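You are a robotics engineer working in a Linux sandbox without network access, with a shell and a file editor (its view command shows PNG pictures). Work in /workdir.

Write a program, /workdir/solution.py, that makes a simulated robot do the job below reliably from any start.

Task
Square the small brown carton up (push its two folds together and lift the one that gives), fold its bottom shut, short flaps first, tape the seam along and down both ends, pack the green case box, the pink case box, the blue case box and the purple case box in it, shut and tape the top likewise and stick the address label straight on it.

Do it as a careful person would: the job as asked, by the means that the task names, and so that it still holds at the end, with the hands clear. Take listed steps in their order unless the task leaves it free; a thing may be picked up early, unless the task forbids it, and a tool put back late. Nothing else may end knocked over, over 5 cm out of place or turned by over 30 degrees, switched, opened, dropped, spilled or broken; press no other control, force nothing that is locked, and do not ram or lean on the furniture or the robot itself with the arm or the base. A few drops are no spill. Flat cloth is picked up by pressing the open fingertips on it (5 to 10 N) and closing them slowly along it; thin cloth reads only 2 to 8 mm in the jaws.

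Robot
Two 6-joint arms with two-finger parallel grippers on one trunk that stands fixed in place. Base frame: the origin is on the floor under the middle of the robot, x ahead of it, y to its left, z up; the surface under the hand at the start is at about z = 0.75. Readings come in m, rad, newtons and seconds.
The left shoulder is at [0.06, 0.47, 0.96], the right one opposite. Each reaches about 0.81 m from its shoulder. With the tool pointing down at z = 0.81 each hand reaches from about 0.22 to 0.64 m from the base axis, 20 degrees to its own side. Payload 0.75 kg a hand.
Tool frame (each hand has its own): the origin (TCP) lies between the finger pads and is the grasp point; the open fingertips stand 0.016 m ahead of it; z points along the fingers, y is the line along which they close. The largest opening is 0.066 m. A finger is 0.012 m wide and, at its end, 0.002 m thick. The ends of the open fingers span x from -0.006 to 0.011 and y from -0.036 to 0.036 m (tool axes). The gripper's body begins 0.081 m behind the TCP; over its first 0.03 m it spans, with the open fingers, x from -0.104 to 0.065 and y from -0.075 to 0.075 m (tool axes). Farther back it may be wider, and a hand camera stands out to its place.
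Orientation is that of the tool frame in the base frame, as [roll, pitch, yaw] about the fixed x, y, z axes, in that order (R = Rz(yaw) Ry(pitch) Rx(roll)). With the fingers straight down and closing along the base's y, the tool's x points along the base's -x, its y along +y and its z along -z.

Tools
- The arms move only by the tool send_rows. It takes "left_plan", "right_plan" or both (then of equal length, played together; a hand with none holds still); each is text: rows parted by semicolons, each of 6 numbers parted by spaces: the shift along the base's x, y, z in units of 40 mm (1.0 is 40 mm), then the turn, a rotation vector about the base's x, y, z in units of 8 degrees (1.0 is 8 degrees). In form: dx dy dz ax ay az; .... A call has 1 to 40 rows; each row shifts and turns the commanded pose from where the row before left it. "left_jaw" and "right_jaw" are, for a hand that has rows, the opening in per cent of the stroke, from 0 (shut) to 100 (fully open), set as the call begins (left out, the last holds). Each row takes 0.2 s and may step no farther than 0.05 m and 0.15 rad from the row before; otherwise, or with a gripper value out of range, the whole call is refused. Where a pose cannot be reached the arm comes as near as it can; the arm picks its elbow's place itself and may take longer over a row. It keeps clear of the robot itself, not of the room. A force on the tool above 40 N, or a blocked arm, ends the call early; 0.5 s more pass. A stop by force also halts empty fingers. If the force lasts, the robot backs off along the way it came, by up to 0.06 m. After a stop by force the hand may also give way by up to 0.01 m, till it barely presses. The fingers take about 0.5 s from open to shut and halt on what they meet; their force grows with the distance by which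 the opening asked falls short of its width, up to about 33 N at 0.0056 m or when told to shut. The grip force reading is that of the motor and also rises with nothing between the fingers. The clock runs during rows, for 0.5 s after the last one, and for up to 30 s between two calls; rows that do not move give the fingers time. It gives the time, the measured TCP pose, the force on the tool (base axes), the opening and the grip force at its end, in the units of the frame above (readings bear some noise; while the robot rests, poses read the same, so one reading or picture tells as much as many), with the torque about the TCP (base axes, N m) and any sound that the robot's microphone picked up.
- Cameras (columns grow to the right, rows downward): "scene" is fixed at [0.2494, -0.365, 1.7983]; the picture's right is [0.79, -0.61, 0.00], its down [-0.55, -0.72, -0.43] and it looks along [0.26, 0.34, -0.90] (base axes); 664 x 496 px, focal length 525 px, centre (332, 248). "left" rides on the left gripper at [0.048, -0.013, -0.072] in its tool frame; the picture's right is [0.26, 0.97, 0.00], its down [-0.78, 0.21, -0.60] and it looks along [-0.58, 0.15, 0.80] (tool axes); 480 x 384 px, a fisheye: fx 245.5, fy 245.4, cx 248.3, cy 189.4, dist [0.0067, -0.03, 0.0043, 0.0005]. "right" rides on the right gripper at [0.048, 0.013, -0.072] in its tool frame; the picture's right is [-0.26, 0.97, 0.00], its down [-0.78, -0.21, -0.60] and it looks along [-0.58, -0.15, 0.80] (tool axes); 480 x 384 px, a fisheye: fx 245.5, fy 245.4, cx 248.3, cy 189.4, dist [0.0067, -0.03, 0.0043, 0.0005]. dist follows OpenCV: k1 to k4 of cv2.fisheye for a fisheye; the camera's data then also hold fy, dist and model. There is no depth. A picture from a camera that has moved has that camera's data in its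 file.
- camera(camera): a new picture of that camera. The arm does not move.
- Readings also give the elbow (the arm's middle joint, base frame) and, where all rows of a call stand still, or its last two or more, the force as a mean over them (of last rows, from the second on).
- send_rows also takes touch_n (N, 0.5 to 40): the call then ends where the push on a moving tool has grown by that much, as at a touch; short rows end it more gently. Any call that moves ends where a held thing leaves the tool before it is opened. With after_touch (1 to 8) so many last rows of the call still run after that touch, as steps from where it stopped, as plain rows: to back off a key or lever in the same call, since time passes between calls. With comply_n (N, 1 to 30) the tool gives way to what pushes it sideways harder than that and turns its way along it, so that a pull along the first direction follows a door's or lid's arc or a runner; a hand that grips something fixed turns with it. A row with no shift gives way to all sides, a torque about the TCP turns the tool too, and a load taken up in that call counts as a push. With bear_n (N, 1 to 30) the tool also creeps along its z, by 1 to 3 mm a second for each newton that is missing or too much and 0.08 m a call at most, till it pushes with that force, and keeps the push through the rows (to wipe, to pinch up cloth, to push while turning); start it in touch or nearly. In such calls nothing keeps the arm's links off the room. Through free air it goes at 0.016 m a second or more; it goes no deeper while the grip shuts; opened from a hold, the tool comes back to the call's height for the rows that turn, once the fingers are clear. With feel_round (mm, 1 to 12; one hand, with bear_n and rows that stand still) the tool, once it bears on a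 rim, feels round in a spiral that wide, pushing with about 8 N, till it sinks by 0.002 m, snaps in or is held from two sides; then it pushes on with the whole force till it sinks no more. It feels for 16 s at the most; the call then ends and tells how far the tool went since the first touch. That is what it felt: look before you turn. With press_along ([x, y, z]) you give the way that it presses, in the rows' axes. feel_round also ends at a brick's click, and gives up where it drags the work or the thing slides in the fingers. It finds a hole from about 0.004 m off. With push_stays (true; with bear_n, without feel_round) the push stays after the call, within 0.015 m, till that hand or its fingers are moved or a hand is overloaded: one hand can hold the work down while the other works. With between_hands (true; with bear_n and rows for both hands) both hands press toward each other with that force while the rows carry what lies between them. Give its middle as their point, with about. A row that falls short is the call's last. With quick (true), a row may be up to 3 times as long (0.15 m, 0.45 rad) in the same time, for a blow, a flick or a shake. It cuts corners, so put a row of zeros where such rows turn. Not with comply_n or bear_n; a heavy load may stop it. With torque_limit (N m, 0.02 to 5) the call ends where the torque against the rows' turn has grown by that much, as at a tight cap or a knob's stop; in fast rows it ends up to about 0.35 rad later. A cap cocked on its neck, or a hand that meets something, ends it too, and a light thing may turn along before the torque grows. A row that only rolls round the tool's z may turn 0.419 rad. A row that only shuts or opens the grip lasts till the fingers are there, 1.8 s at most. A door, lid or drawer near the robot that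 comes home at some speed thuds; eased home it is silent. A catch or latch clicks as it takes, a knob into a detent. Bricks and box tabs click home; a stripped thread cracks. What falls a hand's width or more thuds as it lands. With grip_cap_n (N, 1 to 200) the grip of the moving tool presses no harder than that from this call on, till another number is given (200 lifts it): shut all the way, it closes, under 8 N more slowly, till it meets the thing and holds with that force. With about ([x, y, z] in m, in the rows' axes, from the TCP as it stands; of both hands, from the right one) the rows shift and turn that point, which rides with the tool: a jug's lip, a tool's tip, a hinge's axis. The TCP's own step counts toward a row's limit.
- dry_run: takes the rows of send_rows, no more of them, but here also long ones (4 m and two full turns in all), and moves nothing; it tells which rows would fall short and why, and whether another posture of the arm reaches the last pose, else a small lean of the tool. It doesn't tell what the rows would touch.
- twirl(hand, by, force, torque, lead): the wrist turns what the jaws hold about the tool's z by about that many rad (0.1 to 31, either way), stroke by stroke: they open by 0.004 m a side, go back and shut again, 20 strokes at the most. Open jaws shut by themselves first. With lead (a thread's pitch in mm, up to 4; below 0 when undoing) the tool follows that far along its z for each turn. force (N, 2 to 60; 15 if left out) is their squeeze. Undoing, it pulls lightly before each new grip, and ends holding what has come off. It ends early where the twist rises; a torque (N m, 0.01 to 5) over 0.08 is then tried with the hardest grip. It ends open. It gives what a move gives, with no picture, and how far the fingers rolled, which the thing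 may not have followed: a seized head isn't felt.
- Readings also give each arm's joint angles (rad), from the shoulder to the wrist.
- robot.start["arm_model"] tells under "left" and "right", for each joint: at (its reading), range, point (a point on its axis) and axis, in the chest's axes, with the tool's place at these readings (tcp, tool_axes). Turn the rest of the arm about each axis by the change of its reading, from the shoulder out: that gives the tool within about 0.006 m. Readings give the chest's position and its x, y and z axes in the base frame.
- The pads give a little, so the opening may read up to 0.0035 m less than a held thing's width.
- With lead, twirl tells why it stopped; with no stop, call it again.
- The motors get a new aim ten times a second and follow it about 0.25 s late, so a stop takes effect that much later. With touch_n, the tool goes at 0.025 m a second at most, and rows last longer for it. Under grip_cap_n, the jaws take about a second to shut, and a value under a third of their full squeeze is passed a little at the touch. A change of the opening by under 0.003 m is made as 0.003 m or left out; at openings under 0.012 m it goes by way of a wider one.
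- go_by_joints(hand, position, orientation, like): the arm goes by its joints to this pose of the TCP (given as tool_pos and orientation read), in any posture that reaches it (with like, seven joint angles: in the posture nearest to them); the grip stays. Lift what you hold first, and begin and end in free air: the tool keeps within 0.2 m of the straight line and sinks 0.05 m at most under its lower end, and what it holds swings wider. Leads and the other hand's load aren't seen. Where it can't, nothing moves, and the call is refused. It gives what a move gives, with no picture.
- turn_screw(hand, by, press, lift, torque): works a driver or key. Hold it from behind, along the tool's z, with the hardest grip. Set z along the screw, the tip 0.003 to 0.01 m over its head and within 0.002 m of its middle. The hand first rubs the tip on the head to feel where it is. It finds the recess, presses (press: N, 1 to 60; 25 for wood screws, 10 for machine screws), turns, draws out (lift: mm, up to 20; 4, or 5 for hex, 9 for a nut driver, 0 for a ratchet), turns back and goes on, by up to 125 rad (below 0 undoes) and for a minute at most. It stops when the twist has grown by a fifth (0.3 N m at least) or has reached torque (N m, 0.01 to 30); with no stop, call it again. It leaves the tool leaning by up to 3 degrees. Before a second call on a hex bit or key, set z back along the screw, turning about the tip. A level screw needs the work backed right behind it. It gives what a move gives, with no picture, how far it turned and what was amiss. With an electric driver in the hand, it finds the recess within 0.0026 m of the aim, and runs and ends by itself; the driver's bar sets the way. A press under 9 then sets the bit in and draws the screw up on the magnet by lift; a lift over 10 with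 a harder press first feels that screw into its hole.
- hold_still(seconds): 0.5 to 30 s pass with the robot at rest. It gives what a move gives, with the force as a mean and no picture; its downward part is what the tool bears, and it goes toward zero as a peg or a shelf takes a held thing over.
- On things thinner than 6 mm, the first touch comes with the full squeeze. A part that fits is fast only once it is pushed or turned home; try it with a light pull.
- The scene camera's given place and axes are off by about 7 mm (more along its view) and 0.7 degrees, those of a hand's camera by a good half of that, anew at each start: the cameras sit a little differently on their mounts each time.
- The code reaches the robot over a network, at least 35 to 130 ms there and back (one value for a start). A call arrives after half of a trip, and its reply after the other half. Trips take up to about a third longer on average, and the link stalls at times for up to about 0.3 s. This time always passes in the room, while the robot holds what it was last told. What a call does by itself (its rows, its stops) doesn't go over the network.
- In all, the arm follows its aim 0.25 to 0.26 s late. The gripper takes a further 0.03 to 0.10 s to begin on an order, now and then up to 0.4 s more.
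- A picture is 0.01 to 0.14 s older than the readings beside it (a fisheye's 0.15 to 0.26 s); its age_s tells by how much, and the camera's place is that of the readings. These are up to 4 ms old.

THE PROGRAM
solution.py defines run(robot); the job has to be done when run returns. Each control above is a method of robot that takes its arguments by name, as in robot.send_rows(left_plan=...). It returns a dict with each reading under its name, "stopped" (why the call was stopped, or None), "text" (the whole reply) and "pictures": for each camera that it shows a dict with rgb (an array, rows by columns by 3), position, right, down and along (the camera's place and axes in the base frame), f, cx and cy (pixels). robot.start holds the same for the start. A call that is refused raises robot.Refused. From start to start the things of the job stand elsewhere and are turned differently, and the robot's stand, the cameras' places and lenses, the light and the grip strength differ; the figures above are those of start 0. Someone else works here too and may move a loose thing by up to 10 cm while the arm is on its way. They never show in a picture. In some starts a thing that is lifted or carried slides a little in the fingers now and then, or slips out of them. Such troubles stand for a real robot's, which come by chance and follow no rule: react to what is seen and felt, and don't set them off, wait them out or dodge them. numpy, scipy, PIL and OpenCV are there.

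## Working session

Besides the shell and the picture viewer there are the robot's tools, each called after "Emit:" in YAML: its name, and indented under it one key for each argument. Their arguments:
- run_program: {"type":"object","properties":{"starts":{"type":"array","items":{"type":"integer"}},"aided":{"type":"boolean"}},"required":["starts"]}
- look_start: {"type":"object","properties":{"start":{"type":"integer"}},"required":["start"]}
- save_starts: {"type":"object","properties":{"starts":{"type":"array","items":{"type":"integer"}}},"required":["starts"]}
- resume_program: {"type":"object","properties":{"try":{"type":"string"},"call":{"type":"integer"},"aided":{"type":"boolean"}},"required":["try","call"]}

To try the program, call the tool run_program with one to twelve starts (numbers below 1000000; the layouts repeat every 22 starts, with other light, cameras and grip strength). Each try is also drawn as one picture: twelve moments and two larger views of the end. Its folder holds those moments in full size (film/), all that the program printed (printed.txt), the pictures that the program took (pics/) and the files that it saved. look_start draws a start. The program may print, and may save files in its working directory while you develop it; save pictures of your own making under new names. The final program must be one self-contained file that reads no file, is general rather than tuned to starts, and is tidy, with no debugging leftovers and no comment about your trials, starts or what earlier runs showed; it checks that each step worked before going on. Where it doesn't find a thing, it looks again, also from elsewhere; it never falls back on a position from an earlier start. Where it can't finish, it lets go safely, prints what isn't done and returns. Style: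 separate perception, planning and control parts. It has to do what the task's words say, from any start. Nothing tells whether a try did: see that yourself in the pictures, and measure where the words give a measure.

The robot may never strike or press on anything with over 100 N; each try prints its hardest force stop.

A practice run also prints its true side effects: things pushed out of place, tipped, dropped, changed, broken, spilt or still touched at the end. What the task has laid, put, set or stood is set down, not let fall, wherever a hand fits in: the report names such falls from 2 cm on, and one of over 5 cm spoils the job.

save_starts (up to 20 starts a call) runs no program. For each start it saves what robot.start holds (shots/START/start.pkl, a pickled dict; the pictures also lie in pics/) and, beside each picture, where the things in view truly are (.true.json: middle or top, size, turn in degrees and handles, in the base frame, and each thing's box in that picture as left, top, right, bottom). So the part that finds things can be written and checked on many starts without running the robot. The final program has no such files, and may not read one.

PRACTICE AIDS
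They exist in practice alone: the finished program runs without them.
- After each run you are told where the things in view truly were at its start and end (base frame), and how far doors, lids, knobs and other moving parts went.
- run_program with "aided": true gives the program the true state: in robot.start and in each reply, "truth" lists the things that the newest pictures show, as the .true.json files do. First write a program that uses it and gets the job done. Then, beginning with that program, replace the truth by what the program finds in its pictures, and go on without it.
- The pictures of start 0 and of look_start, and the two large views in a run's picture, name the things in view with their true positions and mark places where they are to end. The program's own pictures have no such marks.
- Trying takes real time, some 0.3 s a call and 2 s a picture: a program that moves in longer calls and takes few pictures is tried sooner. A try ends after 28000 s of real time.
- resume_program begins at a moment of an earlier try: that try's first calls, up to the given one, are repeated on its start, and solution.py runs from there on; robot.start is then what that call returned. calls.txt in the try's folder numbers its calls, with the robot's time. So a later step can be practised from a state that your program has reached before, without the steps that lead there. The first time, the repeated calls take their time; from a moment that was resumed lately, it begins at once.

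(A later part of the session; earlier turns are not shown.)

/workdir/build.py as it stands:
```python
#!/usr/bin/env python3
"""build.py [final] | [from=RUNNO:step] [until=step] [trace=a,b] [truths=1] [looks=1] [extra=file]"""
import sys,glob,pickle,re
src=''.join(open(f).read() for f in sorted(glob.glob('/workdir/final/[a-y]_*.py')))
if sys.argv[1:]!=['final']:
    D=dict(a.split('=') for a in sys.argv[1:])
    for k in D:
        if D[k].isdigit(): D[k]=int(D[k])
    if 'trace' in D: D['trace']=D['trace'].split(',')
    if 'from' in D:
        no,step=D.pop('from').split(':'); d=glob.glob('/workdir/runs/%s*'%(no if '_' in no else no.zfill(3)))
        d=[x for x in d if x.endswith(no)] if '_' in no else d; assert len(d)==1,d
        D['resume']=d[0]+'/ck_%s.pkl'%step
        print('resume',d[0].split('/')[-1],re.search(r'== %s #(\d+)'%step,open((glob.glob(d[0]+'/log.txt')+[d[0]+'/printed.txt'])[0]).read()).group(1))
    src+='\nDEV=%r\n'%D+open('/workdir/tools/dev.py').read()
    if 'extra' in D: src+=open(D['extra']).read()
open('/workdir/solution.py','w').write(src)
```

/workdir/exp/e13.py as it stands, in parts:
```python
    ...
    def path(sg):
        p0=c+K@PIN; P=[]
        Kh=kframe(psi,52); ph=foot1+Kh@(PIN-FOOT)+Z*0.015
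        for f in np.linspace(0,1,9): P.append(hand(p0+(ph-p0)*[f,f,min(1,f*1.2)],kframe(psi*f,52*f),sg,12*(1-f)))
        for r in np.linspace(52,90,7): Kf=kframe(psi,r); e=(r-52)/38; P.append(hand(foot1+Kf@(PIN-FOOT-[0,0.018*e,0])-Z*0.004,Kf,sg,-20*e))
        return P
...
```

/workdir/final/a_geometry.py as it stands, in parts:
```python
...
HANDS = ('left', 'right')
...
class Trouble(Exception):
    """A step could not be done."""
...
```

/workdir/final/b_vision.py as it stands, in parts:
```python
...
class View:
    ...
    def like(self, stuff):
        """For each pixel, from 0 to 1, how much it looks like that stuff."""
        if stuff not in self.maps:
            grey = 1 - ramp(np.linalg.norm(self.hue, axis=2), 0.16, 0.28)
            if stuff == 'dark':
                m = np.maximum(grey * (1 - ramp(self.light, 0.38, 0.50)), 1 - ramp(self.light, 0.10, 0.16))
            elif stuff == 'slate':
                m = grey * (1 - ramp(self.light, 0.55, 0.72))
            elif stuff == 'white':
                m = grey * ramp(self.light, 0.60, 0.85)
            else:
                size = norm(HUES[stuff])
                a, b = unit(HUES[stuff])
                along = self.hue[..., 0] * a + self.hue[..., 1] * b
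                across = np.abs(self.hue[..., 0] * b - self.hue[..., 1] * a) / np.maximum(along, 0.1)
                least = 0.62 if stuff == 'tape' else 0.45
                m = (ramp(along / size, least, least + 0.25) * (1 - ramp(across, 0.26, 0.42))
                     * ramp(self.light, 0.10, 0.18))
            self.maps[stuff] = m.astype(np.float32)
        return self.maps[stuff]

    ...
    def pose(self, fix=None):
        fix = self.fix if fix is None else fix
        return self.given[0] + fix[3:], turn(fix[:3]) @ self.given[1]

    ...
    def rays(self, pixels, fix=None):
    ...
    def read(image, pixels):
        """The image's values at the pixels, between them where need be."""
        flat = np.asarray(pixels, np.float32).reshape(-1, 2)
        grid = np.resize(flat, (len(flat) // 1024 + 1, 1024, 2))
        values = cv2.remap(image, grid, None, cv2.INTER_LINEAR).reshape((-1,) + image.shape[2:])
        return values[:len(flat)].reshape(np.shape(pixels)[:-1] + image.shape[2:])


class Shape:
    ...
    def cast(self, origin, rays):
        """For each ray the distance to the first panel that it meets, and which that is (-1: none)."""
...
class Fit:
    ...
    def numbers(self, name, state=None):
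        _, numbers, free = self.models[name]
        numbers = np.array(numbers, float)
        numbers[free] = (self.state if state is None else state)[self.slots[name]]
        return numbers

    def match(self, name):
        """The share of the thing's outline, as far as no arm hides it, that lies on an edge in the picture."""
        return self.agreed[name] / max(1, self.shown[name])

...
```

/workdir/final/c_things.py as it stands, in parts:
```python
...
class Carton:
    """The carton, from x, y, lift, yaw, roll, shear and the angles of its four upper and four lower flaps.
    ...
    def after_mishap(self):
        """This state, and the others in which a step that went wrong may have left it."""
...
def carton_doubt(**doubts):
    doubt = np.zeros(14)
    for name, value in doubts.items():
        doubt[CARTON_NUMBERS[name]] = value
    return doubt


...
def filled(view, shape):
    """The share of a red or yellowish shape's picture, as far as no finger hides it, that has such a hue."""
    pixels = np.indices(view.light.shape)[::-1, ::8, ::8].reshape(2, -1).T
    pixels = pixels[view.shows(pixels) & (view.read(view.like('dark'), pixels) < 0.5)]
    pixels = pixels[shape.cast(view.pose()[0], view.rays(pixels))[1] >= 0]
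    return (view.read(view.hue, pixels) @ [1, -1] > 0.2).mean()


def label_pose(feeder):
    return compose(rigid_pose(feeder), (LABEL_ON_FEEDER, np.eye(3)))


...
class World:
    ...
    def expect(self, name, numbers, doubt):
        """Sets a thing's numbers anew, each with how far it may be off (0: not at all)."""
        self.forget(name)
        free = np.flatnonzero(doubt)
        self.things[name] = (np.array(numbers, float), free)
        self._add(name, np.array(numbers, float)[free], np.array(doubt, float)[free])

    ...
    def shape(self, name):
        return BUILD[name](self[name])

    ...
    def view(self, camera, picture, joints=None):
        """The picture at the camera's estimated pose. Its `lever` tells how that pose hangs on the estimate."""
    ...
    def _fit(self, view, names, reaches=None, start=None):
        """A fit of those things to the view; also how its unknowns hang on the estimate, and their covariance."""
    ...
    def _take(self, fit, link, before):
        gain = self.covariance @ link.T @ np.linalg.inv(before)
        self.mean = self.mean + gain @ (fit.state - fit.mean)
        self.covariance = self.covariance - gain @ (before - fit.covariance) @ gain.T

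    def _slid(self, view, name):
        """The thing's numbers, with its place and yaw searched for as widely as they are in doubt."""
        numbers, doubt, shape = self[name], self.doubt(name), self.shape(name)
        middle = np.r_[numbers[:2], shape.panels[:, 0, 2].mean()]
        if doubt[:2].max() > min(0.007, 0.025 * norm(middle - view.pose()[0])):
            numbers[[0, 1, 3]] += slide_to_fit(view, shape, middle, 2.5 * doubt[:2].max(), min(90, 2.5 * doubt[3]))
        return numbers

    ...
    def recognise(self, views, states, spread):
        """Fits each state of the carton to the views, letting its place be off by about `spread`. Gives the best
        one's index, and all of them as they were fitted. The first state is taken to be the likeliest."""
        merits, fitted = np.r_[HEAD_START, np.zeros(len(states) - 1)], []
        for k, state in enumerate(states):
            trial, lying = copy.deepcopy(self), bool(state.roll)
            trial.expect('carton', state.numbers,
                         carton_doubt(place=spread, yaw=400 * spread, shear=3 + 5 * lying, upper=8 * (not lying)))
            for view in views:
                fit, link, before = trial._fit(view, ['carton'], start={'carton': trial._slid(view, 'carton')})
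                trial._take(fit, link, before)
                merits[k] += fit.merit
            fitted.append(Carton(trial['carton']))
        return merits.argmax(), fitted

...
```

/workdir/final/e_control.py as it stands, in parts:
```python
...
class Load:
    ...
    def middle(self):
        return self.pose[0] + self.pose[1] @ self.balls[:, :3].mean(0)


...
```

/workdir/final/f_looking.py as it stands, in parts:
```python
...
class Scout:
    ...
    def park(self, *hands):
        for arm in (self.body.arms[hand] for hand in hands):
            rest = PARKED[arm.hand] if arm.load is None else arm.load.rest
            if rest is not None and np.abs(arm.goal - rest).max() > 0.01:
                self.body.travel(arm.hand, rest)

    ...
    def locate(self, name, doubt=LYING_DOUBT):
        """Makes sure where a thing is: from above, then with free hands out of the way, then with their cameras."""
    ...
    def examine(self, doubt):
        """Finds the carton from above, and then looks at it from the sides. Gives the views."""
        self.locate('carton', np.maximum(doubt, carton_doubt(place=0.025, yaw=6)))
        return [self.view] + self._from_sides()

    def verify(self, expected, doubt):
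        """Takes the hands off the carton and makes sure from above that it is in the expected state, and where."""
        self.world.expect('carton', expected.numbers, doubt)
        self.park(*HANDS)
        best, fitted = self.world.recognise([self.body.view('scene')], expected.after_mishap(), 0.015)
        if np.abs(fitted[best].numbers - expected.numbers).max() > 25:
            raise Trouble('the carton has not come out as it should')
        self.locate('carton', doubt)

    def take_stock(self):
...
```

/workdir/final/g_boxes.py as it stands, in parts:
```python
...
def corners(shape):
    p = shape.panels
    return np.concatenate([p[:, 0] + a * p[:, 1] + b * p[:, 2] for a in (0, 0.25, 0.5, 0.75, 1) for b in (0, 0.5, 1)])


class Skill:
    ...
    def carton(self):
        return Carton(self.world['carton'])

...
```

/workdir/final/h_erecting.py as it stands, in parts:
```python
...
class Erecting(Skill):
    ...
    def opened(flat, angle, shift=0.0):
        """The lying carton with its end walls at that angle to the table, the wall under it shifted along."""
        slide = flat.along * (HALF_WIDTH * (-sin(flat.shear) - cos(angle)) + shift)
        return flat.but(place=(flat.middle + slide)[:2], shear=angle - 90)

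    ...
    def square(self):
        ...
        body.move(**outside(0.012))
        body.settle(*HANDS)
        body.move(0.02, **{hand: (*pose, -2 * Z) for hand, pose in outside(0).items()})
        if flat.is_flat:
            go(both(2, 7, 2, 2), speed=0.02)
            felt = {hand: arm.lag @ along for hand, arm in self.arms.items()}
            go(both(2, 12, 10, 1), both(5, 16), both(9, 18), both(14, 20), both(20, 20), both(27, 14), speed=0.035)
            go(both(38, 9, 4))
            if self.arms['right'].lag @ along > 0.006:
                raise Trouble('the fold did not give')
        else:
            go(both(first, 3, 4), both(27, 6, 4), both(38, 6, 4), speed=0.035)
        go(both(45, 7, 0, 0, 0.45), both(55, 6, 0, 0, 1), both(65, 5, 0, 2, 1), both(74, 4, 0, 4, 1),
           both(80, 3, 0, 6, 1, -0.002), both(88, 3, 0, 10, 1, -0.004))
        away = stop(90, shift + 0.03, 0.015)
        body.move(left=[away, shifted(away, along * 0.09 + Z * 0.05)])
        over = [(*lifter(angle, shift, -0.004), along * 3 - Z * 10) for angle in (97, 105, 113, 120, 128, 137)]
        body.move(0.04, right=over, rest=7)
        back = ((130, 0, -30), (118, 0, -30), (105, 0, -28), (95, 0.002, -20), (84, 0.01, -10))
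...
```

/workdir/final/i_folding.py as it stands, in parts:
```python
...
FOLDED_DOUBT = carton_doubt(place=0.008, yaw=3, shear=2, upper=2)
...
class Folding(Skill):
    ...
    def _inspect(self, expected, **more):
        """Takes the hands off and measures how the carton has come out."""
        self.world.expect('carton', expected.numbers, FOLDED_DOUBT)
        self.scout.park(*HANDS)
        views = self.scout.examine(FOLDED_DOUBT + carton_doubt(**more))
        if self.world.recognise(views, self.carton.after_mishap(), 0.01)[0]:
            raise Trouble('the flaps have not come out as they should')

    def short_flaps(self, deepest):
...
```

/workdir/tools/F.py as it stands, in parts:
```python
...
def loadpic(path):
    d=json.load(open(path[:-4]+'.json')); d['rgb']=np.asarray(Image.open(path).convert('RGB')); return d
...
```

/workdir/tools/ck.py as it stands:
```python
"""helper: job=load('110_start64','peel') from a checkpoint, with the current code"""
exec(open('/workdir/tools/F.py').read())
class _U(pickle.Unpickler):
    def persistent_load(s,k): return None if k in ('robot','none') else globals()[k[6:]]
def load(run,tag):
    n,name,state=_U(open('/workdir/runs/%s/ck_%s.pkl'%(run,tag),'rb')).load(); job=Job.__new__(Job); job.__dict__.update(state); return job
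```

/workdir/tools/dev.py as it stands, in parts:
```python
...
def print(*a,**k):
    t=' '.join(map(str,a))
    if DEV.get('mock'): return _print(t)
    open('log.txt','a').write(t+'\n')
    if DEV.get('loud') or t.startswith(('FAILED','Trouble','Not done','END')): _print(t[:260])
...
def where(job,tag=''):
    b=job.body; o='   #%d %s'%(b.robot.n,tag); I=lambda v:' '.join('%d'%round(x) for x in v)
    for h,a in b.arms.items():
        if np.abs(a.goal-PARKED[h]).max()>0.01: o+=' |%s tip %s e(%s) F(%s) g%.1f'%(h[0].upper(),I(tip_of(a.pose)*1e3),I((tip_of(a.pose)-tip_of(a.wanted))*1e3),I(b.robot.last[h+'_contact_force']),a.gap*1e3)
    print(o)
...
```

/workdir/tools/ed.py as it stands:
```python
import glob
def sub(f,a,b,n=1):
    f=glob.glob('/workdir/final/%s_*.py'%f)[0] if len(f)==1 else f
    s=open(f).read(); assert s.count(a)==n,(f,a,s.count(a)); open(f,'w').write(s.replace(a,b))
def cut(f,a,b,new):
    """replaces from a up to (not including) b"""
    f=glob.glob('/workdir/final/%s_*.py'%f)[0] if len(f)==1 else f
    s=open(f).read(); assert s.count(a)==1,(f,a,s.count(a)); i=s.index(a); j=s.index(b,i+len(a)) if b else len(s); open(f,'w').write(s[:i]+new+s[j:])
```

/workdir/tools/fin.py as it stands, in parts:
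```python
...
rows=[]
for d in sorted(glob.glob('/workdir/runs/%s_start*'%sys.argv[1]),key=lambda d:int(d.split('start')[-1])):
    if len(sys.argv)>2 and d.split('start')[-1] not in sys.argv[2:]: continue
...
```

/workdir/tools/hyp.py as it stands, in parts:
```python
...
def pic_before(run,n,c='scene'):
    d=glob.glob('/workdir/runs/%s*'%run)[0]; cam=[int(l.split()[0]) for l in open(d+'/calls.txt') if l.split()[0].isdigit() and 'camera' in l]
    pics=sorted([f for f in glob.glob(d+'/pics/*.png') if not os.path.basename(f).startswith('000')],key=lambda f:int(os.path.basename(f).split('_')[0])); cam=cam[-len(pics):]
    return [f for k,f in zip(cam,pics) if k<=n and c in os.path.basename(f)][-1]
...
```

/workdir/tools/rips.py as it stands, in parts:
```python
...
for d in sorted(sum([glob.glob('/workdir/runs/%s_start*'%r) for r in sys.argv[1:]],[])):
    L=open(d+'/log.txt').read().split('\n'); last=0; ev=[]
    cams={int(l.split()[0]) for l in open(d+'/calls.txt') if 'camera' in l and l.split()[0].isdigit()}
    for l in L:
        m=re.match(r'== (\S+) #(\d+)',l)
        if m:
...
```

```bash
cd /workdir; cat > tools/rdata.py <<'E'
"""dataset of (run, tag, world, scene picture) after steps"""
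exec(open('/workdir/tools/ck.py').read())
import re
def cases(runs,pat):
    for d in sorted(sum([glob.glob('/workdir/runs/%s_start*'%r) for r in runs],[])):
        if not os.path.exists(d+'/log.txt'): continue
        cam=[int(l.split()[0]) for l in open(d+'/calls.txt') if l.split()[0].isdigit() and 'camera' in l]
        pics=sorted([f for f in glob.glob(d+'/pics/*.png') if not os.path.basename(f).startswith('000')],key=lambda f:int(os.path.basename(f).split('_')[0]))
        cam=cam[-len(pics):]; trouble=False
        for l in open(d+'/log.txt'):
            if l.startswith('Trouble'): trouble=True
            m=re.match(r'== (\S+) #(\d+)',l)
            if m:
                if re.fullmatch(pat,m[1]) and int(m[2]) in cam and 'scene' in pics[cam.index(int(m[2]))]:
                    yield os.path.basename(d),m[1],trouble,pics[cam.index(int(m[2]))]
                trouble=False
E
cat > /tmp/r1.py <<'E'
exec(open('/workdir/tools/rdata.py').read())
def stats(view,c):
    px=np.indices(view.light.shape)[::-1,::4,::4].reshape(2,-1).T; o=view.pose()[0]; r=view.rays(px); far,k=c.shape.cast(o,r); m=k>=0
    px,r,far,k=px[m],r[m],far[m],k[m]; P=o+r*far[:,None]; n=c.shape.normals[k]; n=n*-np.sign((n*r).sum(1))[:,None]
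    inner=((c.middle-P)*n).sum(1)>0; top=P[:,2].max(); L=view.read(view.light,px)
    deep=inner&(top-P[:,2]>0.08); lit=~inner&(n[:,2]>0.8)
    q=lambda m:'%4d %s'%(m.sum(),np.round(np.percentile(L[m],[10,50,90]),2)) if m.sum()>10 else '   -'
    return 'deep %s lit %s'%(q(deep),q(lit))
for run,tag,tr,pic in cases(['110','112','125'],r'slide_to_flip|flip|stand|square'):
    try: j=load(run,tag)
    except Exception as e: print(run,tag,e); continue
    w=j.world; v=w.view('scene',loadpic(pic)); print(run[4:],tag[:8],'T'*tr,stats(v,Carton(w['carton'])))
E
python3 /tmp/r1.py | sort -k2,2 -s | awk '{$1=substr($1,6)}1' | cut -c1-90
```

```text
47 flip deep 577 [0.15 0.22 0.37] lit -
59 flip deep 386 [0.17 0.23 0.4 ] lit -
60 flip deep 704 [0.16 0.22 0.42] lit -
61 flip deep 500 [0.16 0.23 0.41] lit -
62 flip deep 383 [0.19 0.23 0.38] lit -
63 flip deep 487 [0.16 0.23 0.43] lit -
64 flip deep 538 [0.17 0.26 0.53] lit -
65 flip deep 570 [0.18 0.23 0.39] lit -
66 flip deep 804 [0.15 0.21 0.38] lit -
67 flip deep 604 [0.15 0.21 0.34] lit -
68 flip deep 600 [0.15 0.21 0.39] lit -
70 flip deep 517 [0.22 0.35 0.51] lit -
71 flip deep 546 [0.13 0.21 0.36] lit -
74 flip deep 387 [0.17 0.22 0.42] lit -
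76 flip deep 677 [0.16 0.21 0.39] lit -
86 flip deep 743 [0.19 0.26 0.41] lit -
100 flip deep 534 [0.18 0.24 0.47] lit -
101 flip deep 502 [0.17 0.22 0.34] lit -
102 flip deep 528 [0.16 0.23 0.42] lit -
89 flip T deep 603 [0.14 0.22 0.51] lit -
90 flip deep 387 [0.15 0.22 0.42] lit -
91 flip deep 497 [0.13 0.19 0.32] lit -
94 flip deep 695 [0.16 0.21 0.36] lit -
95 flip deep 407 [0.17 0.22 0.38] lit -
97 flip T deep 503 [0.14 0.22 0.42] lit -
99 flip deep 656 [0.13 0.2 0.32] lit -
47 slide_to deep - lit 713 [0.28 0.59 0.65]
59 slide_to deep - lit 474 [0.54 0.61 0.71]
60 slide_to deep - lit 838 [0.52 0.6 0.69]
61 slide_to deep - lit 593 [0.54 0.61 0.71]
62 slide_to deep - lit 482 [0.54 0.63 0.69]
63 slide_to deep - lit 566 [0.59 0.66 0.76]
64 slide_to deep - lit 718 [0.55 0.61 0.74]
65 slide_to deep - lit 726 [0.54 0.62 0.68]
66 slide_to deep - lit 927 [0.5 0.57 0.67]
67 slide_to deep - lit 734 [0.51 0.59 0.66]
68 slide_to deep - lit 757 [0.52 0.61 0.71]
70 slide_to deep - lit 756 [0.36 0.59 0.72]
71 slide_to deep - lit 689 [0.5 0.57 0.68]
74 slide_to deep - lit 456 [0.55 0.61 0.71]
76 slide_to deep - lit 816 [0.51 0.58 0.67]
86 slide_to deep - lit 1079 [0.56 0.64 0.71]
100 slide_to deep - lit 647 [0.53 0.6 0.72]
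101 slide_to deep - lit 644 [0.52 0.61 0.66]
102 slide_to deep - lit 652 [0.53 0.61 0.68]
89 slide_to deep - lit 708 [0.5 0.58 0.72]
90 slide_to deep - lit 506 [0.5 0.57 0.66]
91 slide_to deep - lit 659 [0.47 0.55 0.63]
94 slide_to deep - lit 839 [0.53 0.61 0.67]
95 slide_to deep - lit 473 [0.53 0.61 0.67]
97 slide_to deep - lit 592 [0.54 0.61 0.72]
99 slide_to deep - lit 859 [0.51 0.59 0.66]
47 square deep 20 [0.33 0.46 0.54] lit 1324 [0.61 0.63 0.66]
59 square deep 17 [0.39 0.58 0.61] lit 698 [0.63 0.65 0.68]
60 square deep 81 [0.41 0.56 0.62] lit 1110 [0.63 0.65 0.67]
61 square deep - lit 840 [0.64 0.67 0.69]
62 square deep 44 [0.44 0.53 0.58] lit 651 [0.63 0.65 0.68]
63 square deep - lit 835 [0.68 0.71 0.74]
64 square T deep - lit 1408 [0.45 0.61 0.65]
65 square deep 66 [0.43 0.53 0.58] lit 956 [0.62 0.64 0.66]
66 square deep - lit 1434 [0.6 0.62 0.64]
67 square T deep - lit 1282 [0.61 0.65 0.93]
68 square deep - lit 1388 [0.63 0.65 0.67]
70 square deep 207 [0.51 0.67 0.71] lit 956 [0.67 0.69 0.72]
71 square deep 42 [0.42 0.56 0.59] lit 1232 [0.61 0.63 0.66]
74 square deep 28 [0.43 0.57 0.63] lit 675 [0.64 0.65 0.68]
76 square deep 56 [0.51 0.6 0.64] lit 1306 [0.61 0.63 0.65]
86 square deep 177 [0.43 0.51 0.54] lit 1148 [0.64 0.66 0.69]
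100 square deep 69 [0.38 0.65 0.68] lit 968 [0.64 0.66 0.69]
101 square T deep - lit 1249 [0.52 0.6 0.63]
102 square deep 69 [0.4 0.56 0.61] lit 932 [0.62 0.64 0.67]
89 square deep - lit 1082 [0.65 0.67 0.7 ]
90 square deep 106 [0.41 0.52 0.55] lit 715 [0.59 0.61 0.63]
91 square deep 22 [0.32 0.46 0.58] lit 1283 [0.61 0.64 0.66]
94 square deep 48 [0.47 0.53 0.58] lit 1280 [0.6 0.63 0.65]
95 square deep 25 [0.4 0.49 0.58] lit 701 [0.61 0.63 0.66]
97 square deep - lit 913 [0.63 0.65 0.68]
99 square deep 24 [0.31 0.42 0.54] lit 1609 [0.6 0.63 0.66]
47 stand deep 310 [0.14 0.2 0.42] lit -
59 stand T deep 192 [0.14 0.3 0.48] lit -
60 stand deep 291 [0.14 0.31 0.47] lit -
61 stand deep 205 [0.15 0.28 0.5 ] lit -
62 stand deep 220 [0.13 0.3 0.42] lit -
63 stand deep 191 [0.19 0.31 0.52] lit -
64 stand deep 369 [0.12 0.29 0.55] lit -
65 stand deep 315 [0.13 0.3 0.42] lit -
66 stand deep 301 [0.15 0.26 0.48] lit -
67 stand deep 258 [0.14 0.21 0.44] lit -
68 stand deep 307 [0.15 0.24 0.47] lit -
70 stand deep 347 [0.15 0.42 0.56] lit -
71 stand deep 294 [0.1 0.2 0.47] lit -
74 stand T deep 177 [0.15 0.31 0.47] lit -
76 stand deep 307 [0.15 0.28 0.51] lit -
86 stand deep 454 [0.15 0.31 0.41] lit -
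100 stand deep 250 [0.14 0.3 0.54] lit -
101 stand deep 299 [0.11 0.26 0.36] lit -
102 stand deep 270 [0.13 0.31 0.47] lit -
89 stand deep 222 [0.12 0.32 0.59] lit -
90 stand deep 240 [0.13 0.28 0.45] lit -
91 stand deep 310 [0.13 0.21 0.44] lit -
94 stand deep 312 [0.14 0.29 0.43] lit -
95 stand deep 194 [0.14 0.28 0.41] lit -
97 stand deep 190 [0.13 0.25 0.5 ] lit -
99 stand deep 403 [0.13 0.2 0.44] lit -
```

```bash
cd /workdir; python3 - <<'E'
import sys; sys.path.insert(0,'tools')
from ed import *
sub('c','''def label_pose(feeder):''','''def gloom(view, carton):
    """How much dim card, as there is only inside the carton, a view shows where card should lie open to the light."""
    pixels = np.indices(view.light.shape)[::-1, ::4, ::4].reshape(2, -1).T
    pixels = pixels[(view.read(view.like('card'), pixels) > 0.6) & (view.read(view.light, pixels) < 0.34)]
    place, rays = view.pose()[0], view.rays(pixels)
    far, panel = carton.shape.cast(place, rays)
    heights = place[2] + rays[panel >= 0, 2] * far[panel >= 0]
    return ((heights > carton.middle[2]) & (np.abs(carton.shape.normals[panel[panel >= 0], 2]) > 0.95)).sum()


def label_pose(feeder):''')
E
cat > /tmp/r2.py <<'E'
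import os; os.environ['OMP_NUM_THREADS']=os.environ['OPENBLAS_NUM_THREADS']='1'
exec(open('/workdir/tools/rdata.py').read())
def one(a):
    run,tag,tr,pic=a
    try: j=load(run,tag)
    except Exception as e: return None
    w=j.world; v=w.view('scene',loadpic(pic)); c=Carton(w['carton']); out=[]
    for state in c.after_mishap():
        trial, lying = copy.deepcopy(w), bool(state.roll)
        trial.expect('carton', state.numbers, carton_doubt(place=.015, yaw=6, shear=3 + 5 * lying, upper=8 * (not lying)))
        fit, link, before = trial._fit(v, ['carton'], start={'carton': trial._slid(v, 'carton')}); trial._take(fit, link, before)
        f=Carton(trial['carton']); out.append((fit.merit,gloom(v,f),np.abs(f.numbers-c.numbers).max()>25,np.round(f.numbers[4:]).astype(int)))
    return run,tag,tr,out
if __name__=='__main__':
    from multiprocessing import Pool
    C=list(cases(['110','112','125'],sys.argv[1]))
    with Pool(2) as P: R=[r for r in P.map(one,C) if r]
    pickle.dump(R,open(sys.argv[2],'wb'))
E
cat > /tmp/r3.py <<'E'
import pickle,sys,numpy as np,collections
R=sum([pickle.load(open(f,'rb')) for f in sys.argv[1:]],[]); by=collections.defaultdict(list)
for run,tag,tr,out in R:
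    m0=[];
    for wgt in (0,1):
        s=np.array([m-wgt*g for m,g,_,_ in out],float); s[0]+=80; d=np.array([o[2] for o in out])
        m0.append(int(s[~d].max()-s[d].max()) if d.any() and (~d).any() else 999)
    by[tag].append((m0[1],m0[0],run[9:]+'T'*tr,int(out[0][1])))
for tag,L in by.items():
    L.sort(); print(tag,'n',len(L),'gloom of truth max',max(l[3] for l in L),'| worst new/old:',' '.join('%s:%d/%d'%(l[2],l[0],l[1]) for l in L[:5]),'| median %d/%d'%(np.median([l[0] for l in L]),np.median([l[1] for l in L])), 'old worst',sorted(l[1] for l in L)[:4])
E
time python3 /tmp/r2.py 'slide_to_flip|flip|stand|square|(bottom|top)_(short|fork|long)' /tmp/r2a.pkl; python3 /tmp/r3.py /tmp/r2a.pkl
```

```text
square n 26 gloom of truth max 8 | worst new/old: 67T:-295/-287 47:229/221 91:383/376 60:439/439 94:472/471 | median 616/612 old worst [-287, 221, 376, 439]
stand n 26 gloom of truth max 0 | worst new/old: 74T:112/-83 59T:119/20 71:169/119 65:193/191 70:193/193 | median 296/217 old worst [-83, 20, 106, 119]
bottom_short n 26 gloom of truth max 82 | worst new/old: 66T:-5/19 76:60/79 97:73/73 94:102/104 86:119/141 | median 157/173 old worst [19, 73, 79, 104]
bottom_fork n 26 gloom of truth max 124 | worst new/old: 89:197/198 66:212/213 70:252/252 71:267/266 86:268/283 | median 319/321 old worst [198, 213, 252, 266]
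bottom_long n 26 gloom of truth max 130 | worst new/old: 102:157/154 90:161/158 64:174/170 101:181/178 62:182/182 | median 238/236 old worst [154, 158, 170, 178]
slide_to_flip n 26 gloom of truth max 7 | worst new/old: 60:-29/-29 102:38/38 74:71/71 64:77/77 70:116/119 | median 152/152 old worst [-29, 38, 71, 77]
flip n 26 gloom of truth max 0 | worst new/old: 63:160/149 99:257/192 89T:261/-87 66:295/162 91:301/174 | median 370/183 old worst [-87, -69, 65, 67]
top_short n 26 gloom of truth max 64 | worst new/old: 67:15/29 66:24/53 89T:44/108 59:59/65 61:61/70 | median 105/120 old worst [29, 53, 65, 70]
top_fork n 26 gloom of truth max 93 | worst new/old: 66:39/62 68:50/143 89:78/137 76:94/118 61:120/129 | median 164/177 old worst [62, 118, 129, 132]
top_long n 26 gloom of truth max 116 | worst new/old: 66:-11/82 76:3/93 89:78/121 67:93/184 71:99/179 | median 177/184 old worst [82, 93, 112, 121]
real	2m19.746s
user	4m29.543s
sys	0m2.858s
```

```bash
cd /workdir; python3 - <<'E'
import sys; sys.path.insert(0,'tools')
from ed import *
cut('c','def gloom(','def label_pose(','''def mislit(view, carton):
    """How much of a view from above is lit wrongly for that carton: dim where its top should lie open to the light,
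    or bright where its floor should lie in the shade."""
    pixels = np.indices(view.light.shape)[::-1, ::4, ::4].reshape(2, -1).T
    pixels = pixels[view.read(view.like('card'), pixels) > 0.6]
    place, rays, light = view.pose()[0], view.rays(pixels), view.read(view.light, pixels)
    far, panel = carton.shape.cast(place, rays)
    depth = corners(carton.shape)[:, 2].max() - place[2] - rays[:, 2] * far
    lying = (panel >= 0) & (np.abs(carton.shape.normals[panel, 2]) > 0.95)
    return (lying & np.where(depth < 0.01, light < 0.34, (depth > 0.15) & (light > 0.45))).sum()


''')
E
sed -i 's/gloom(v,f)/mislit(v,f)/' /tmp/r2.py; cat >> /tmp/r3.py <<'E'
for run,tag,tr,out in R:
    s=np.array([m-g for m,g,_,_ in out],float); s[0]+=80; d=np.array([o[2] for o in out])
    if d.any() and s[~d].max()-s[d].max()<65: k=np.flatnonzero(d)[s[d].argmax()]; print(run,tag,tr,'truth',out[0][0],out[0][1],out[0][3][:6],'alt',k,out[k][0],out[k][1],out[k][3])
E
time python3 /tmp/r2.py 'slide_to_flip|flip|stand|square|(bottom|top)_(short|fork|long)' /tmp/r2a.pkl; python3 /tmp/r3.py /tmp/r2a.pkl
```

```text
square n 26 gloom of truth max 160 | worst new/old: 67T:-295/-287 47:233/221 91:385/376 60:458/439 102:494/484 | median 602/612 old worst [-287, 221, 376, 439]
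stand n 26 gloom of truth max 0 | worst new/old: 74T:82/-83 71:119/119 59T:121/20 95:137/137 94:170/170 | median 230/217 old worst [-83, 20, 106, 119]
bottom_short n 26 gloom of truth max 0 | worst new/old: 66T:19/19 97:73/73 76:79/79 94:104/104 64:126/126 | median 173/173 old worst [19, 73, 79, 104]
bottom_fork n 26 gloom of truth max 0 | worst new/old: 89:198/198 66:213/213 70:252/252 71:266/266 95:277/277 | median 321/321 old worst [198, 213, 252, 266]
bottom_long n 26 gloom of truth max 0 | worst new/old: 102:154/154 90:158/158 101:178/178 62:182/182 66:183/183 | median 255/236 old worst [154, 158, 170, 178]
slide_to_flip n 26 gloom of truth max 6 | worst new/old: 102:38/38 74:71/71 64:77/77 60:80/-29 70:115/119 | median 157/152 old worst [-29, 38, 71, 77]
flip n 26 gloom of truth max 13 | worst new/old: 97T:63/-69 89T:142/-87 63:146/149 62:189/99 99:257/192 | median 348/183 old worst [-87, -69, 65, 67]
top_short n 26 gloom of truth max 8 | worst new/old: 71:82/82 67:86/29 76:100/103 66:150/53 62:156/131 | median 185/120 old worst [29, 53, 65, 70]
top_fork n 26 gloom of truth max 9 | worst new/old: 74:237/132 66:247/62 63:255/156 62:256/213 59:257/171 | median 318/177 old worst [62, 118, 129, 132]
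top_long n 26 gloom of truth max 7 | worst new/old: 64:112/112 89:130/121 63:150/124 97:178/145 90:179/163 | median 220/184 old worst [82, 93, 112, 121]
112_start66 bottom_short True truth 64 0 [ 0 -2 80  1 81  1] alt 5 125 0 [ 0 -1 82 46 83  0  0  0 -1 -1]
112_start67 square True truth -248 8 [-90  -4   0   0   0   0] alt 2 119 0 [-90 -87   0   0   0   0   0   0   0   0]
real	2m8.503s
user	4m6.112s
sys	0m2.623s
Traceback (most recent call last):
  File "/tmp/r3.py", line 13, in <module>
    if d.any() and s[~d].max()-s[d].max()<65: k=np.flatnonzero(d)[s[d].argmax()]; print(run,tag,tr,'truth',out[0][0],out[0][1],out[0][3][:6],'alt',k,out[k][0],out[k][1],out[k][3])
                   ~~~~~~~~~^^
ValueError: zero-size array to reduction operation maximum which has no identity
```

```bash
cd /workdir; python3 - <<'E'
import pickle,numpy as np
R=pickle.load(open('/tmp/r2a.pkl','rb'))
for run,tag,tr,out in R:
    if (tag=='flip' and run[-2:] in('97','89','63','62')) or (tag=='slide_to_flip' and run[-2:] in('02','74','60')) or (tag=='square' and out[0][1]>20) or (tag=='stand' and run[-2:] in ('74','71')):
        print(run,tag,tr,' | '.join('%d-%d r%d s%d u%d,%d l%d'%(m,g,n[0],n[1],n[2],n[3],n[6]) for m,g,d,n in [out[0]]+sorted([o for o in out if o[2]],key=lambda o:o[1]-o[0])[:3]))
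E
```

```text
110_start60 slide_to_flip False -237-0 r0 s-4 u91,90 l0 | -237-0 r0 s-3 u87,38 l0 | -251-0 r0 s-3 u87,38 l0 | -218-51 r90 s0 u90,90 l0
110_start62 square False 262-33 r-90 s2 u0,-1 l0 | -740-0 r-90 s-74 u0,-1 l0 | -765-0 r-90 s-85 u0,-1 l0 | -1200-0 r0 s0 u0,-6 l0
110_start62 flip False 34-0 r0 s2 u1,1 l90 | 15-90 r0 s2 u90,86 l1 | -227-0 r0 s2 u43,1 l90 | -243-4 r0 s2 u86,2 l90
110_start63 flip False 164-3 r0 s2 u13,-2 l90 | 95-0 r0 s1 u77,-2 l90 | 84-0 r0 s1 u42,-2 l90 | -19-1 r0 s1 u85,27 l90
110_start65 square False 216-50 r-90 s3 u0,-1 l0 | -694-0 r-90 s-87 u0,-1 l0 | -775-0 r-90 s-78 u0,-1 l0 | -1268-0 r0 s2 u-1,-11 l0
112_start70 square False 203-160 r-90 s2 u0,-1 l-1 | -785-0 r-90 s-79 u0,-1 l-1 | -898-0 r-90 s-69 u0,-1 l-1 | -1223-0 r0 s4 u0,-2 l-1
112_start71 square False 112-31 r-90 s1 u0,0 l0 | -430-8 r-90 s-89 u0,0 l0 | -691-8 r-90 s-41 u0,0 l0 | -725-8 r-90 s-63 u0,0 l0
112_start71 stand False -168-0 r0 s-1 u1,1 l0 | -207-0 r0 s-1 u75,1 l0 | -257-0 r0 s-1 u39,2 l0 | -289-0 r0 s-1 u87,2 l0
112_start74 stand True -327-0 r0 s-1 u2,1 l0 | -329-0 r0 s-1 u87,46 l0 | -164-196 r-90 s-13 u0,0 l0 | -170-195 r-90 s-13 u0,0 l0
112_start74 slide_to_flip False 107-0 r0 s-2 u89,89 l0 | 116-0 r0 s-2 u86,43 l0 | -21-0 r0 s-2 u86,42 l0 | -21-0 r0 s-2 u86,43 l0
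112_start86 square False 258-140 r-90 s2 u0,-2 l1 | -839-0 r-90 s-71 u0,-2 l1 | -864-0 r-90 s-62 u0,-2 l1 | -1021-0 r0 s3 u-1,-2 l1
125_start100 square False 58-50 r-90 s3 u1,-1 l1 | -425-1 r-90 s-93 u1,-1 l1 | -580-1 r-90 s-84 u1,-1 l1 | -1077-0 r0 s-1 u-4,2 l1
125_start102 slide_to_flip False 39-0 r0 s-3 u90,90 l0 | 83-0 r0 s-3 u88,50 l0 | 27-0 r0 s-3 u87,34 l0 | 7-0 r0 s-3 u87,50 l0
125_start89 flip True -156-12 r0 s3 u-3,-2 l90 | -230-0 r0 s3 u85,43 l90 | -257-0 r0 s3 u85,50 l90 | -277-0 r0 s1 u83,0 l90
125_start90 square False 172-77 r-90 s2 u0,-1 l0 | -620-5 r-90 s-86 u0,-1 l0 | -689-6 r-90 s-91 u0,-1 l0 | -1056-0 r0 s2 u-6,-1 l0
125_start97 flip True -55-0 r0 s2 u0,-1 l90 | 94-132 r0 s1 u88,90 l-1 | -352-0 r0 s3 u81,1 l90 | -379-0 r0 s3 u88,2 l90
```

```bash
cd /workdir; python3 - <<'E'
import sys; sys.path.insert(0,'tools')
from ed import *
sub('b',"""            elif stuff == 'white':
""","""            elif stuff == 'warm':
                m = self.hue @ [1, -1] > 0.2
            elif stuff == 'white':
""")
sub('c',"pixels = pixels[view.read(view.like('card'), pixels) > 0.6]\n    place, rays, light","pixels = pixels[view.read(view.like('warm'), pixels) > 0.5]\n    place, rays, light")
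sub('c',"return (view.read(view.hue, pixels) @ [1, -1] > 0.2).mean()","return view.read(view.like('warm'), pixels).mean()")
sub('c',"""                merits[k] += fit.merit
""","""                merits[k] += fit.merit - (mislit(view, Carton(trial['carton'])) if view.camera == 'scene' else 0)
""")
sub('f','''    def verify(self, expected, doubt):
        """Takes the hands off the carton and makes sure from above that it is in the expected state, and where."""
        self.world.expect('carton', expected.numbers, doubt)
        self.park(*HANDS)
        best, fitted = self.world.recognise([self.body.view('scene')], expected.after_mishap(), 0.015)
        if np.abs(fitted[best].numbers - expected.numbers).max() > 25:
            raise Trouble('the carton has not come out as it should')
        self.locate('carton', doubt)
''','''    def rule_out_mishap(self, views, spread, degrees):
        """Makes sure that the views show no other state of the carton, with some angle off by more than that."""
        believed = Carton(self.world['carton'])
        best, fitted = self.world.recognise(views, believed.after_mishap(), spread)
        if best and np.abs(fitted[best].numbers - believed.numbers).max() > degrees:
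            raise Trouble('the carton has not come out as it should')

    def verify(self, expected, doubt):
        """Takes the hands off the carton and makes sure from above that it is in the expected state, and where."""
        self.world.expect('carton', expected.numbers, doubt)
        self.park(*HANDS)
        self.rule_out_mishap([self.body.view('scene')], 0.015, 25)
        self.locate('carton', doubt)
''')
sub('i','''        views = self.scout.examine(FOLDED_DOUBT + carton_doubt(**more))
        if self.world.recognise(views, self.carton.after_mishap(), 0.01)[0]:
            raise Trouble('the flaps have not come out as they should')
''','''        self.scout.rule_out_mishap(self.scout.examine(FOLDED_DOUBT + carton_doubt(**more)), 0.01, 12)
''')
E
sed -i 's/if d.any() and s\[~d\]/if d.any() and (~d).any() and s[~d]/' /tmp/r3.py; time python3 /tmp/r2.py 'slide_to_flip|flip|stand|square|(bottom|top)_(short|fork|long)' /tmp/r2a.pkl; python3 /tmp/r3.py /tmp/r2a.pkl
```

```text
square n 26 gloom of truth max 175 | worst new/old: 67T:-304/-287 47:239/221 91:386/376 60:441/439 94:477/471 | median 601/612 old worst [-287, 221, 376, 439]
stand n 26 gloom of truth max 0 | worst new/old: 74T:82/-83 71:119/119 95:137/137 94:170/170 89:180/180 | median 230/217 old worst [-83, 20, 106, 119]
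bottom_short n 26 gloom of truth max 0 | worst new/old: 66T:19/19 97:73/73 76:79/79 94:104/104 64:126/126 | median 173/173 old worst [19, 73, 79, 104]
bottom_fork n 26 gloom of truth max 0 | worst new/old: 89:198/198 66:213/213 70:252/252 71:266/266 95:277/277 | median 321/321 old worst [198, 213, 252, 266]
bottom_long n 26 gloom of truth max 0 | worst new/old: 102:154/154 90:158/158 101:178/178 62:182/182 66:183/183 | median 260/236 old worst [154, 158, 170, 178]
slide_to_flip n 26 gloom of truth max 9 | worst new/old: 102:38/38 74:71/71 64:77/77 60:80/-29 70:111/119 | median 159/152 old worst [-29, 38, 71, 77]
flip n 26 gloom of truth max 32 | worst new/old: 97T:94/-69 89T:122/-87 63:146/149 62:190/99 99:257/192 | median 348/183 old worst [-87, -69, 65, 67]
top_short n 26 gloom of truth max 9 | worst new/old: 71:81/82 67:85/29 76:100/103 66:150/53 62:156/131 | median 185/120 old worst [29, 53, 65, 70]
top_fork n 26 gloom of truth max 10 | worst new/old: 74:237/132 66:247/62 63:255/156 62:256/213 59:257/171 | median 318/177 old worst [62, 118, 129, 132]
top_long n 26 gloom of truth max 7 | worst new/old: 64:112/112 89:130/121 63:150/124 97:178/145 90:179/163 | median 220/184 old worst [82, 93, 112, 121]
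112_start66 bottom_short True truth 64 0 [ 0 -2 80  1 81  1] alt 5 125 0 [ 0 -1 82 46 83  0  0  0 -1 -1]
112_start67 square True truth -248 17 [-90  -4   0   0   0   0] alt 2 119 0 [-90 -87   0   0   0   0   0   0   0   0]
125_start102 slide_to_flip False truth 39 0 [ 0 -3 90 90 90 79] alt 11 83 0 [ 0 -3 88 50 84 61  0  1 -1 -1]
real	2m2.115s
user	3m57.256s
sys	0m2.861s
```

```bash
cd /workdir; python3 - <<'E'
import sys; sys.path.insert(0,'tools')
from ed import *
sub('c',"np.where(depth < 0.01,","np.where(depth < 0.025,")
sub('f','''    def rule_out_mishap(self, views, spread, degrees):
        """Makes sure that the views show no other state of the carton, with some angle off by more than that."""
''','''    def rule_out_mishap(self, views, spread):
        """Makes sure that the views show the carton in about the state in which it is believed to be."""
''')
sub('f',"if best and np.abs(fitted[best].numbers - believed.numbers).max() > degrees:","if np.abs(fitted[best].numbers - believed.numbers).max() > (14 if best else 25):")
sub('f',"0.015, 25)","0.015)")
sub('i',", 0.01, 12)",", 0.01)")
E
python3 /tmp/r2.py 'flip|stand|top_(short|long)' /tmp/r2a.pkl; python3 /tmp/r3.py /tmp/r2a.pkl; grep -n -B3 -A22 "clear_purple3 #" runs/125_start101/log.txt | cut -c1-200
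```

```text
stand n 26 gloom of truth max 0 | worst new/old: 74T:82/-83 71:119/119 95:137/137 94:170/170 89:180/180 | median 230/217 old worst [-83, 20, 106, 119]
flip n 26 gloom of truth max 32 | worst new/old: 89T:122/-87 63:146/149 99:257/192 90:280/280 66:283/162 | median 351/183 old worst [-87, -69, 65, 67]
top_short n 26 gloom of truth max 9 | worst new/old: 71:81/82 67:85/29 76:100/103 66:150/53 62:156/131 | median 185/120 old worst [29, 53, 65, 70]
top_long n 26 gloom of truth max 7 | worst new/old: 64:112/112 89:130/121 63:150/124 97:178/145 90:179/163 | median 220/184 old worst [82, 93, 112, 121]
13-    est [ 424 -157  756] yaw 14.5 roll -90 sh -88.0 up [0 0 0 0]
14-== clear_purple2 #126 t196
15-    est [ 424 -157  756] yaw 14.5 roll -90 sh -88.0 up [0 0 0 0]
16:== clear_purple3 #143 t228
17-   at #155 square:2062
18-   #155  |L tip 369 40 754 e(-2 -3 4) F(1 -1 -3) g0.0 |R tip 470 -331 849 e(-1 7 1) F(10 -2 -3) g0.0
19-    est [ 423 -157  756] yaw 14.6 roll -90 sh -88.0 up [0 0 0 0]
20-Trouble at "square": the fold did not give
21-== square #156 t249
22-   recognised 3 3 [  0.42  -0.15   0.    12.31 -90.   -85.77   0.     0.     0.     0.  ]
23-    est [ 416 -153  760] yaw 12.4 roll -90 sh -85.8 up [0 0 0 0]
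24-== recover #175 t288
25-   at #186 square:2062
26-   #186  |L tip 369 44 754 e(-2 -4 4) F(0 -1 -3) g0.0 |R tip 455 -329 849 e(-1 6 1) F(10 -1 -3) g0.0
27-    est [ 416 -154  760] yaw 12.6 roll -90 sh -85.8 up [0 0 0 0]
28-Trouble at "square": the fold did not give
29-== square2 #187 t308
30-    est [ 412 -147  764] yaw 14.3 roll -90 sh -82.9 up [0 0 0 0]
31-== recover2 #206 t349
32-    est [ 420 -155  764] yaw 2.6 roll -90 sh -82.9 up [0 0 0 0]
33-== flat2 #216 t367
34-   #220 look right car! blu!
35-    est [ 424 -143  839] yaw 4.6 roll -90 sh 2.4 up [ 0 -1  0  0]
36-== square3 #240 t427
37-    est [ 411 -109  886] yaw -4.0 roll 0 sh -0.7 up [0 0 0 0]
38-== stand #252 t458
```

```bash
cd /workdir; python3 - <<'E'
import sys; sys.path.insert(0,'tools')
from ed import *
sub('f','''    def rule_out_mishap(self, views, spread):
        """Makes sure that the views show the carton in about the state in which it is believed to be."""
        believed = Carton(self.world['carton'])
        best, fitted = self.world.recognise(views, believed.after_mishap(), spread)
        if np.abs(fitted[best].numbers - believed.numbers).max() > (14 if best else 25):
''','''    def rule_out_mishap(self, expected, views=None):
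        """Makes sure that those views, or else one from above, show the carton in about the expected state."""
        views, spread = (views, 0.01) if views else ([self.body.view('scene')], 0.015)
        best, fitted = self.world.recognise(views, expected.after_mishap(), spread)
        if np.abs(fitted[best].numbers - expected.numbers).max() > (14 if best else 25):
''')
sub('f',"self.rule_out_mishap([self.body.view('scene')], 0.015)","self.rule_out_mishap(expected)")
sub('i',"        self.scout.rule_out_mishap(self.scout.examine(FOLDED_DOUBT + carton_doubt(**more)), 0.01)\n","        views = self.scout.examine(FOLDED_DOUBT + carton_doubt(**more))\n        self.scout.rule_out_mishap(self.carton, views)\n")
sub('h','''            if self.arms['right'].lag @ along > 0.006:
                raise Trouble('the fold did not give')
''','''            if self.arms['right'].lag @ along > 0.005:
                self.scout.rule_out_mishap(self.opened(self.carton, 38))
''')
E
./build.py from=125_start101:clear_purple3 until=square loud=1; grep -h -B3 -A4 "did not give" runs/11[02]_*/log.txt | cut -c1-170; grep -h -B4 -A3 'Trouble at "square"' runs/112_start67/log.txt | cut -c1-170
```

```text
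resume 125_start101 143
   at #174 square:2009
   #174  |L tip 401 -53 759 e(-8 -8 9) F(-3 3 -2) g0.0 |R tip 438 -424 846 e(-2 12 -2) F(8 0 -4) g0.0
    est [ 425 -251  756] yaw 4.7 roll -90 sh -88.0 up [0 0 0 0]
Trouble at "square": the fold did not give
== square #175 t280
    est [ 424 -235  758] yaw 4.1 roll -90 sh -87.2 up [0 0 0 0]
== recover #194 t323
    est [ 424 -162  840] yaw -1.0 roll -90 sh 2.3 up [ 0 -1  0 -1]
   recognised 2 1 [  0.43  -0.2    0.    -0.1  -90.   -87.51   0.     0.     0.     0.  ]
   at #164 verify:1533 < square:2065
   #164 
    est [ 424 -140  838] yaw -0.1 roll -90 sh 0.0 up [0 0 0 0]
Trouble at "square": the carton has not come out as it should
== square #165 t292
   recognised 2 1 [  0.43  -0.2    0.    -0.02 -90.   -88.07   0.     0.     0.     0.  ]
   recognised 2 3 [  0.43  -0.2    0.    -0.08 -90.   -87.77   0.     0.     0.     0.  ]
```

Emit:
resume_program:
  try: "125_start101"
  call: 143

```text
start 101: the program ran to its end; ended at 251 s after 15 calls; force stops 0; side effects: order carton left is still touched; order carton right is still touched; picture: runs/126_start101/film.png
truly, at the start (base frame, m): green case box middle [0.511, 0.143, 0.769], turned -108.0 degrees; small brown carton inside top [0.374, -0.094, 0.838], turned -75.0 degrees; pink case box middle [0.373, 0.13, 0.769], turned -22.0 degrees; blue case box middle [0.533, 0.284, 0.769], turned -180.0 degrees; purple case box middle [0.701, -0.221, 0.769], turned -95.0 degrees; address label middle [0.65, 0.098, 0.825], turned -105.0 degrees; small brown carton left bottom flap middle [0.321, -0.072, 0.759], turned to 0.0 degrees (shut 90.0, open 0.0); small brown carton front bottom flap middle [0.327, -0.107, 0.752], turned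 to 0.0 degrees (shut 90.0, open 0.0); small brown carton left wall middle [0.408, -0.048, 0.759], turned to 2.0 degrees (shut 90.0, open 0.0); small brown carton back bottom flap middle [0.371, -0.271, 0.762], turned to 0.0 degrees (shut 90.0, open 0.0); small brown carton back wall middle [0.462, -0.246, 0.762], turned to 178.0 degrees (shut 90.0, open 0.0); small brown carton left top flap middle [0.495, -0.025, 0.759], turned to 0.0 degrees (shut 90.0, open 0.0); small brown carton front top flap middle [0.508, -0.058, 0.752], turned to 0.0 degrees (shut 90.0, open 0.0); small brown carton back top flap middle [0.552, -0.222, 0.762], turned to 0.0 degrees (shut 90.0, open 0.0)
truly, at the end (base frame, m): small brown carton middle [0.404, -0.086, 0.753], turned -75.0 degrees; green case box middle [0.408, 0.434, 0.769], turned 174.0 degrees; small brown carton inside top [0.361, -0.098, 0.839], turned -75.0 degrees; pink case box middle [0.479, 0.554, 0.769], turned 12.0 degrees; blue case box middle [0.546, 0.431, 0.769], turned 175.0 degrees; purple case box middle [0.337, 0.554, 0.769], turned 17.0 degrees; address label middle [0.65, 0.098, 0.825], turned -105.0 degrees; small brown carton left wall middle [0.39, -0.034, 0.81], turned to 38.6 degrees (shut 90.0, open 0.0); small brown carton right wall middle [0.452, -0.268, 0.805], turned to 38.6 degrees (shut 90.0, open 0.0); small brown carton left bottom flap middle [0.303, -0.056, 0.81], turned to 0.0 degrees (shut 90.0, open 0.0); small brown carton back wall middle [0.438, -0.215, 0.862], turned to 141.4 degrees (shut 90.0, open 0.0); small brown carton right bottom flap middle [0.365, -0.291, 0.805], turned to -0.0 degrees (shut 90.0, open 0.0); small brown carton left top flap middle [0.477, -0.011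, 0.809], turned to 0.2 degrees (shut 90.0, open 0.0); small brown carton right top flap middle [0.539, -0.245, 0.805], turned to -0.0 degrees (shut 90.0, open 0.0); small brown carton back bottom flap middle [0.347, -0.239, 0.862], turned to 0.0 degrees (shut 90.0, open 0.0); small brown carton front bottom flap middle [0.313, -0.11, 0.753], turned to 0.0 degrees (shut 90.0, open 0.0)
truly, parts that move: small brown carton left bottom flap turns from 90 (shut) to 0 (open) degrees: 0 at the start, 0 to 0 on the way, 0 at the end; small brown carton front bottom flap turns from 90 (shut) to 0 (open) degrees: 0 at the start, 0 to 0 on the way, 0 at the end; small brown carton left wall turns from 90 (shut) to 0 (open) degrees: 2 at the start, 2 to 38.6 on the way, 38.6 at the end; small brown carton back bottom flap turns from 90 (shut) to 0 (open) degrees: 0 at the start, 0 to 0 on the way, 0 at the end; small brown carton back wall turns from 90 (shut) to 0 (open) degrees: 178 at the start, 141.4 to 178 on the way, 141.4 at the end; small brown carton left top flap turns from 90 (shut) to 0 (open) degrees: 0 at the start, 0 to 0.2 on the way, 0.2 at the end; small brown carton front top flap turns from 90 (shut) to 0 (open) degrees: 0 at the start, 0 to 0 on the way, 0 at the end; small brown carton back top flap turns from 90 (shut) to 0 (open) degrees: 0 at the start, 0 to 0 on the way, 0 at the end
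   at #157 point:1255 < move:1340 < go:2064 < square:2084
   #157  |L tip 370 40 754 e(-2 -3 4) F(4 -6 -2) g0.0 |R tip 468 -331 849 e(-3 6 1) F(10 -2 -3) g0.0
    est [ 423 -157  756] yaw 14.6 roll -90 sh -88.0 up [0 0 0 0]
Trouble at "square": the left arm cannot follow its way
== square #158 t250
```

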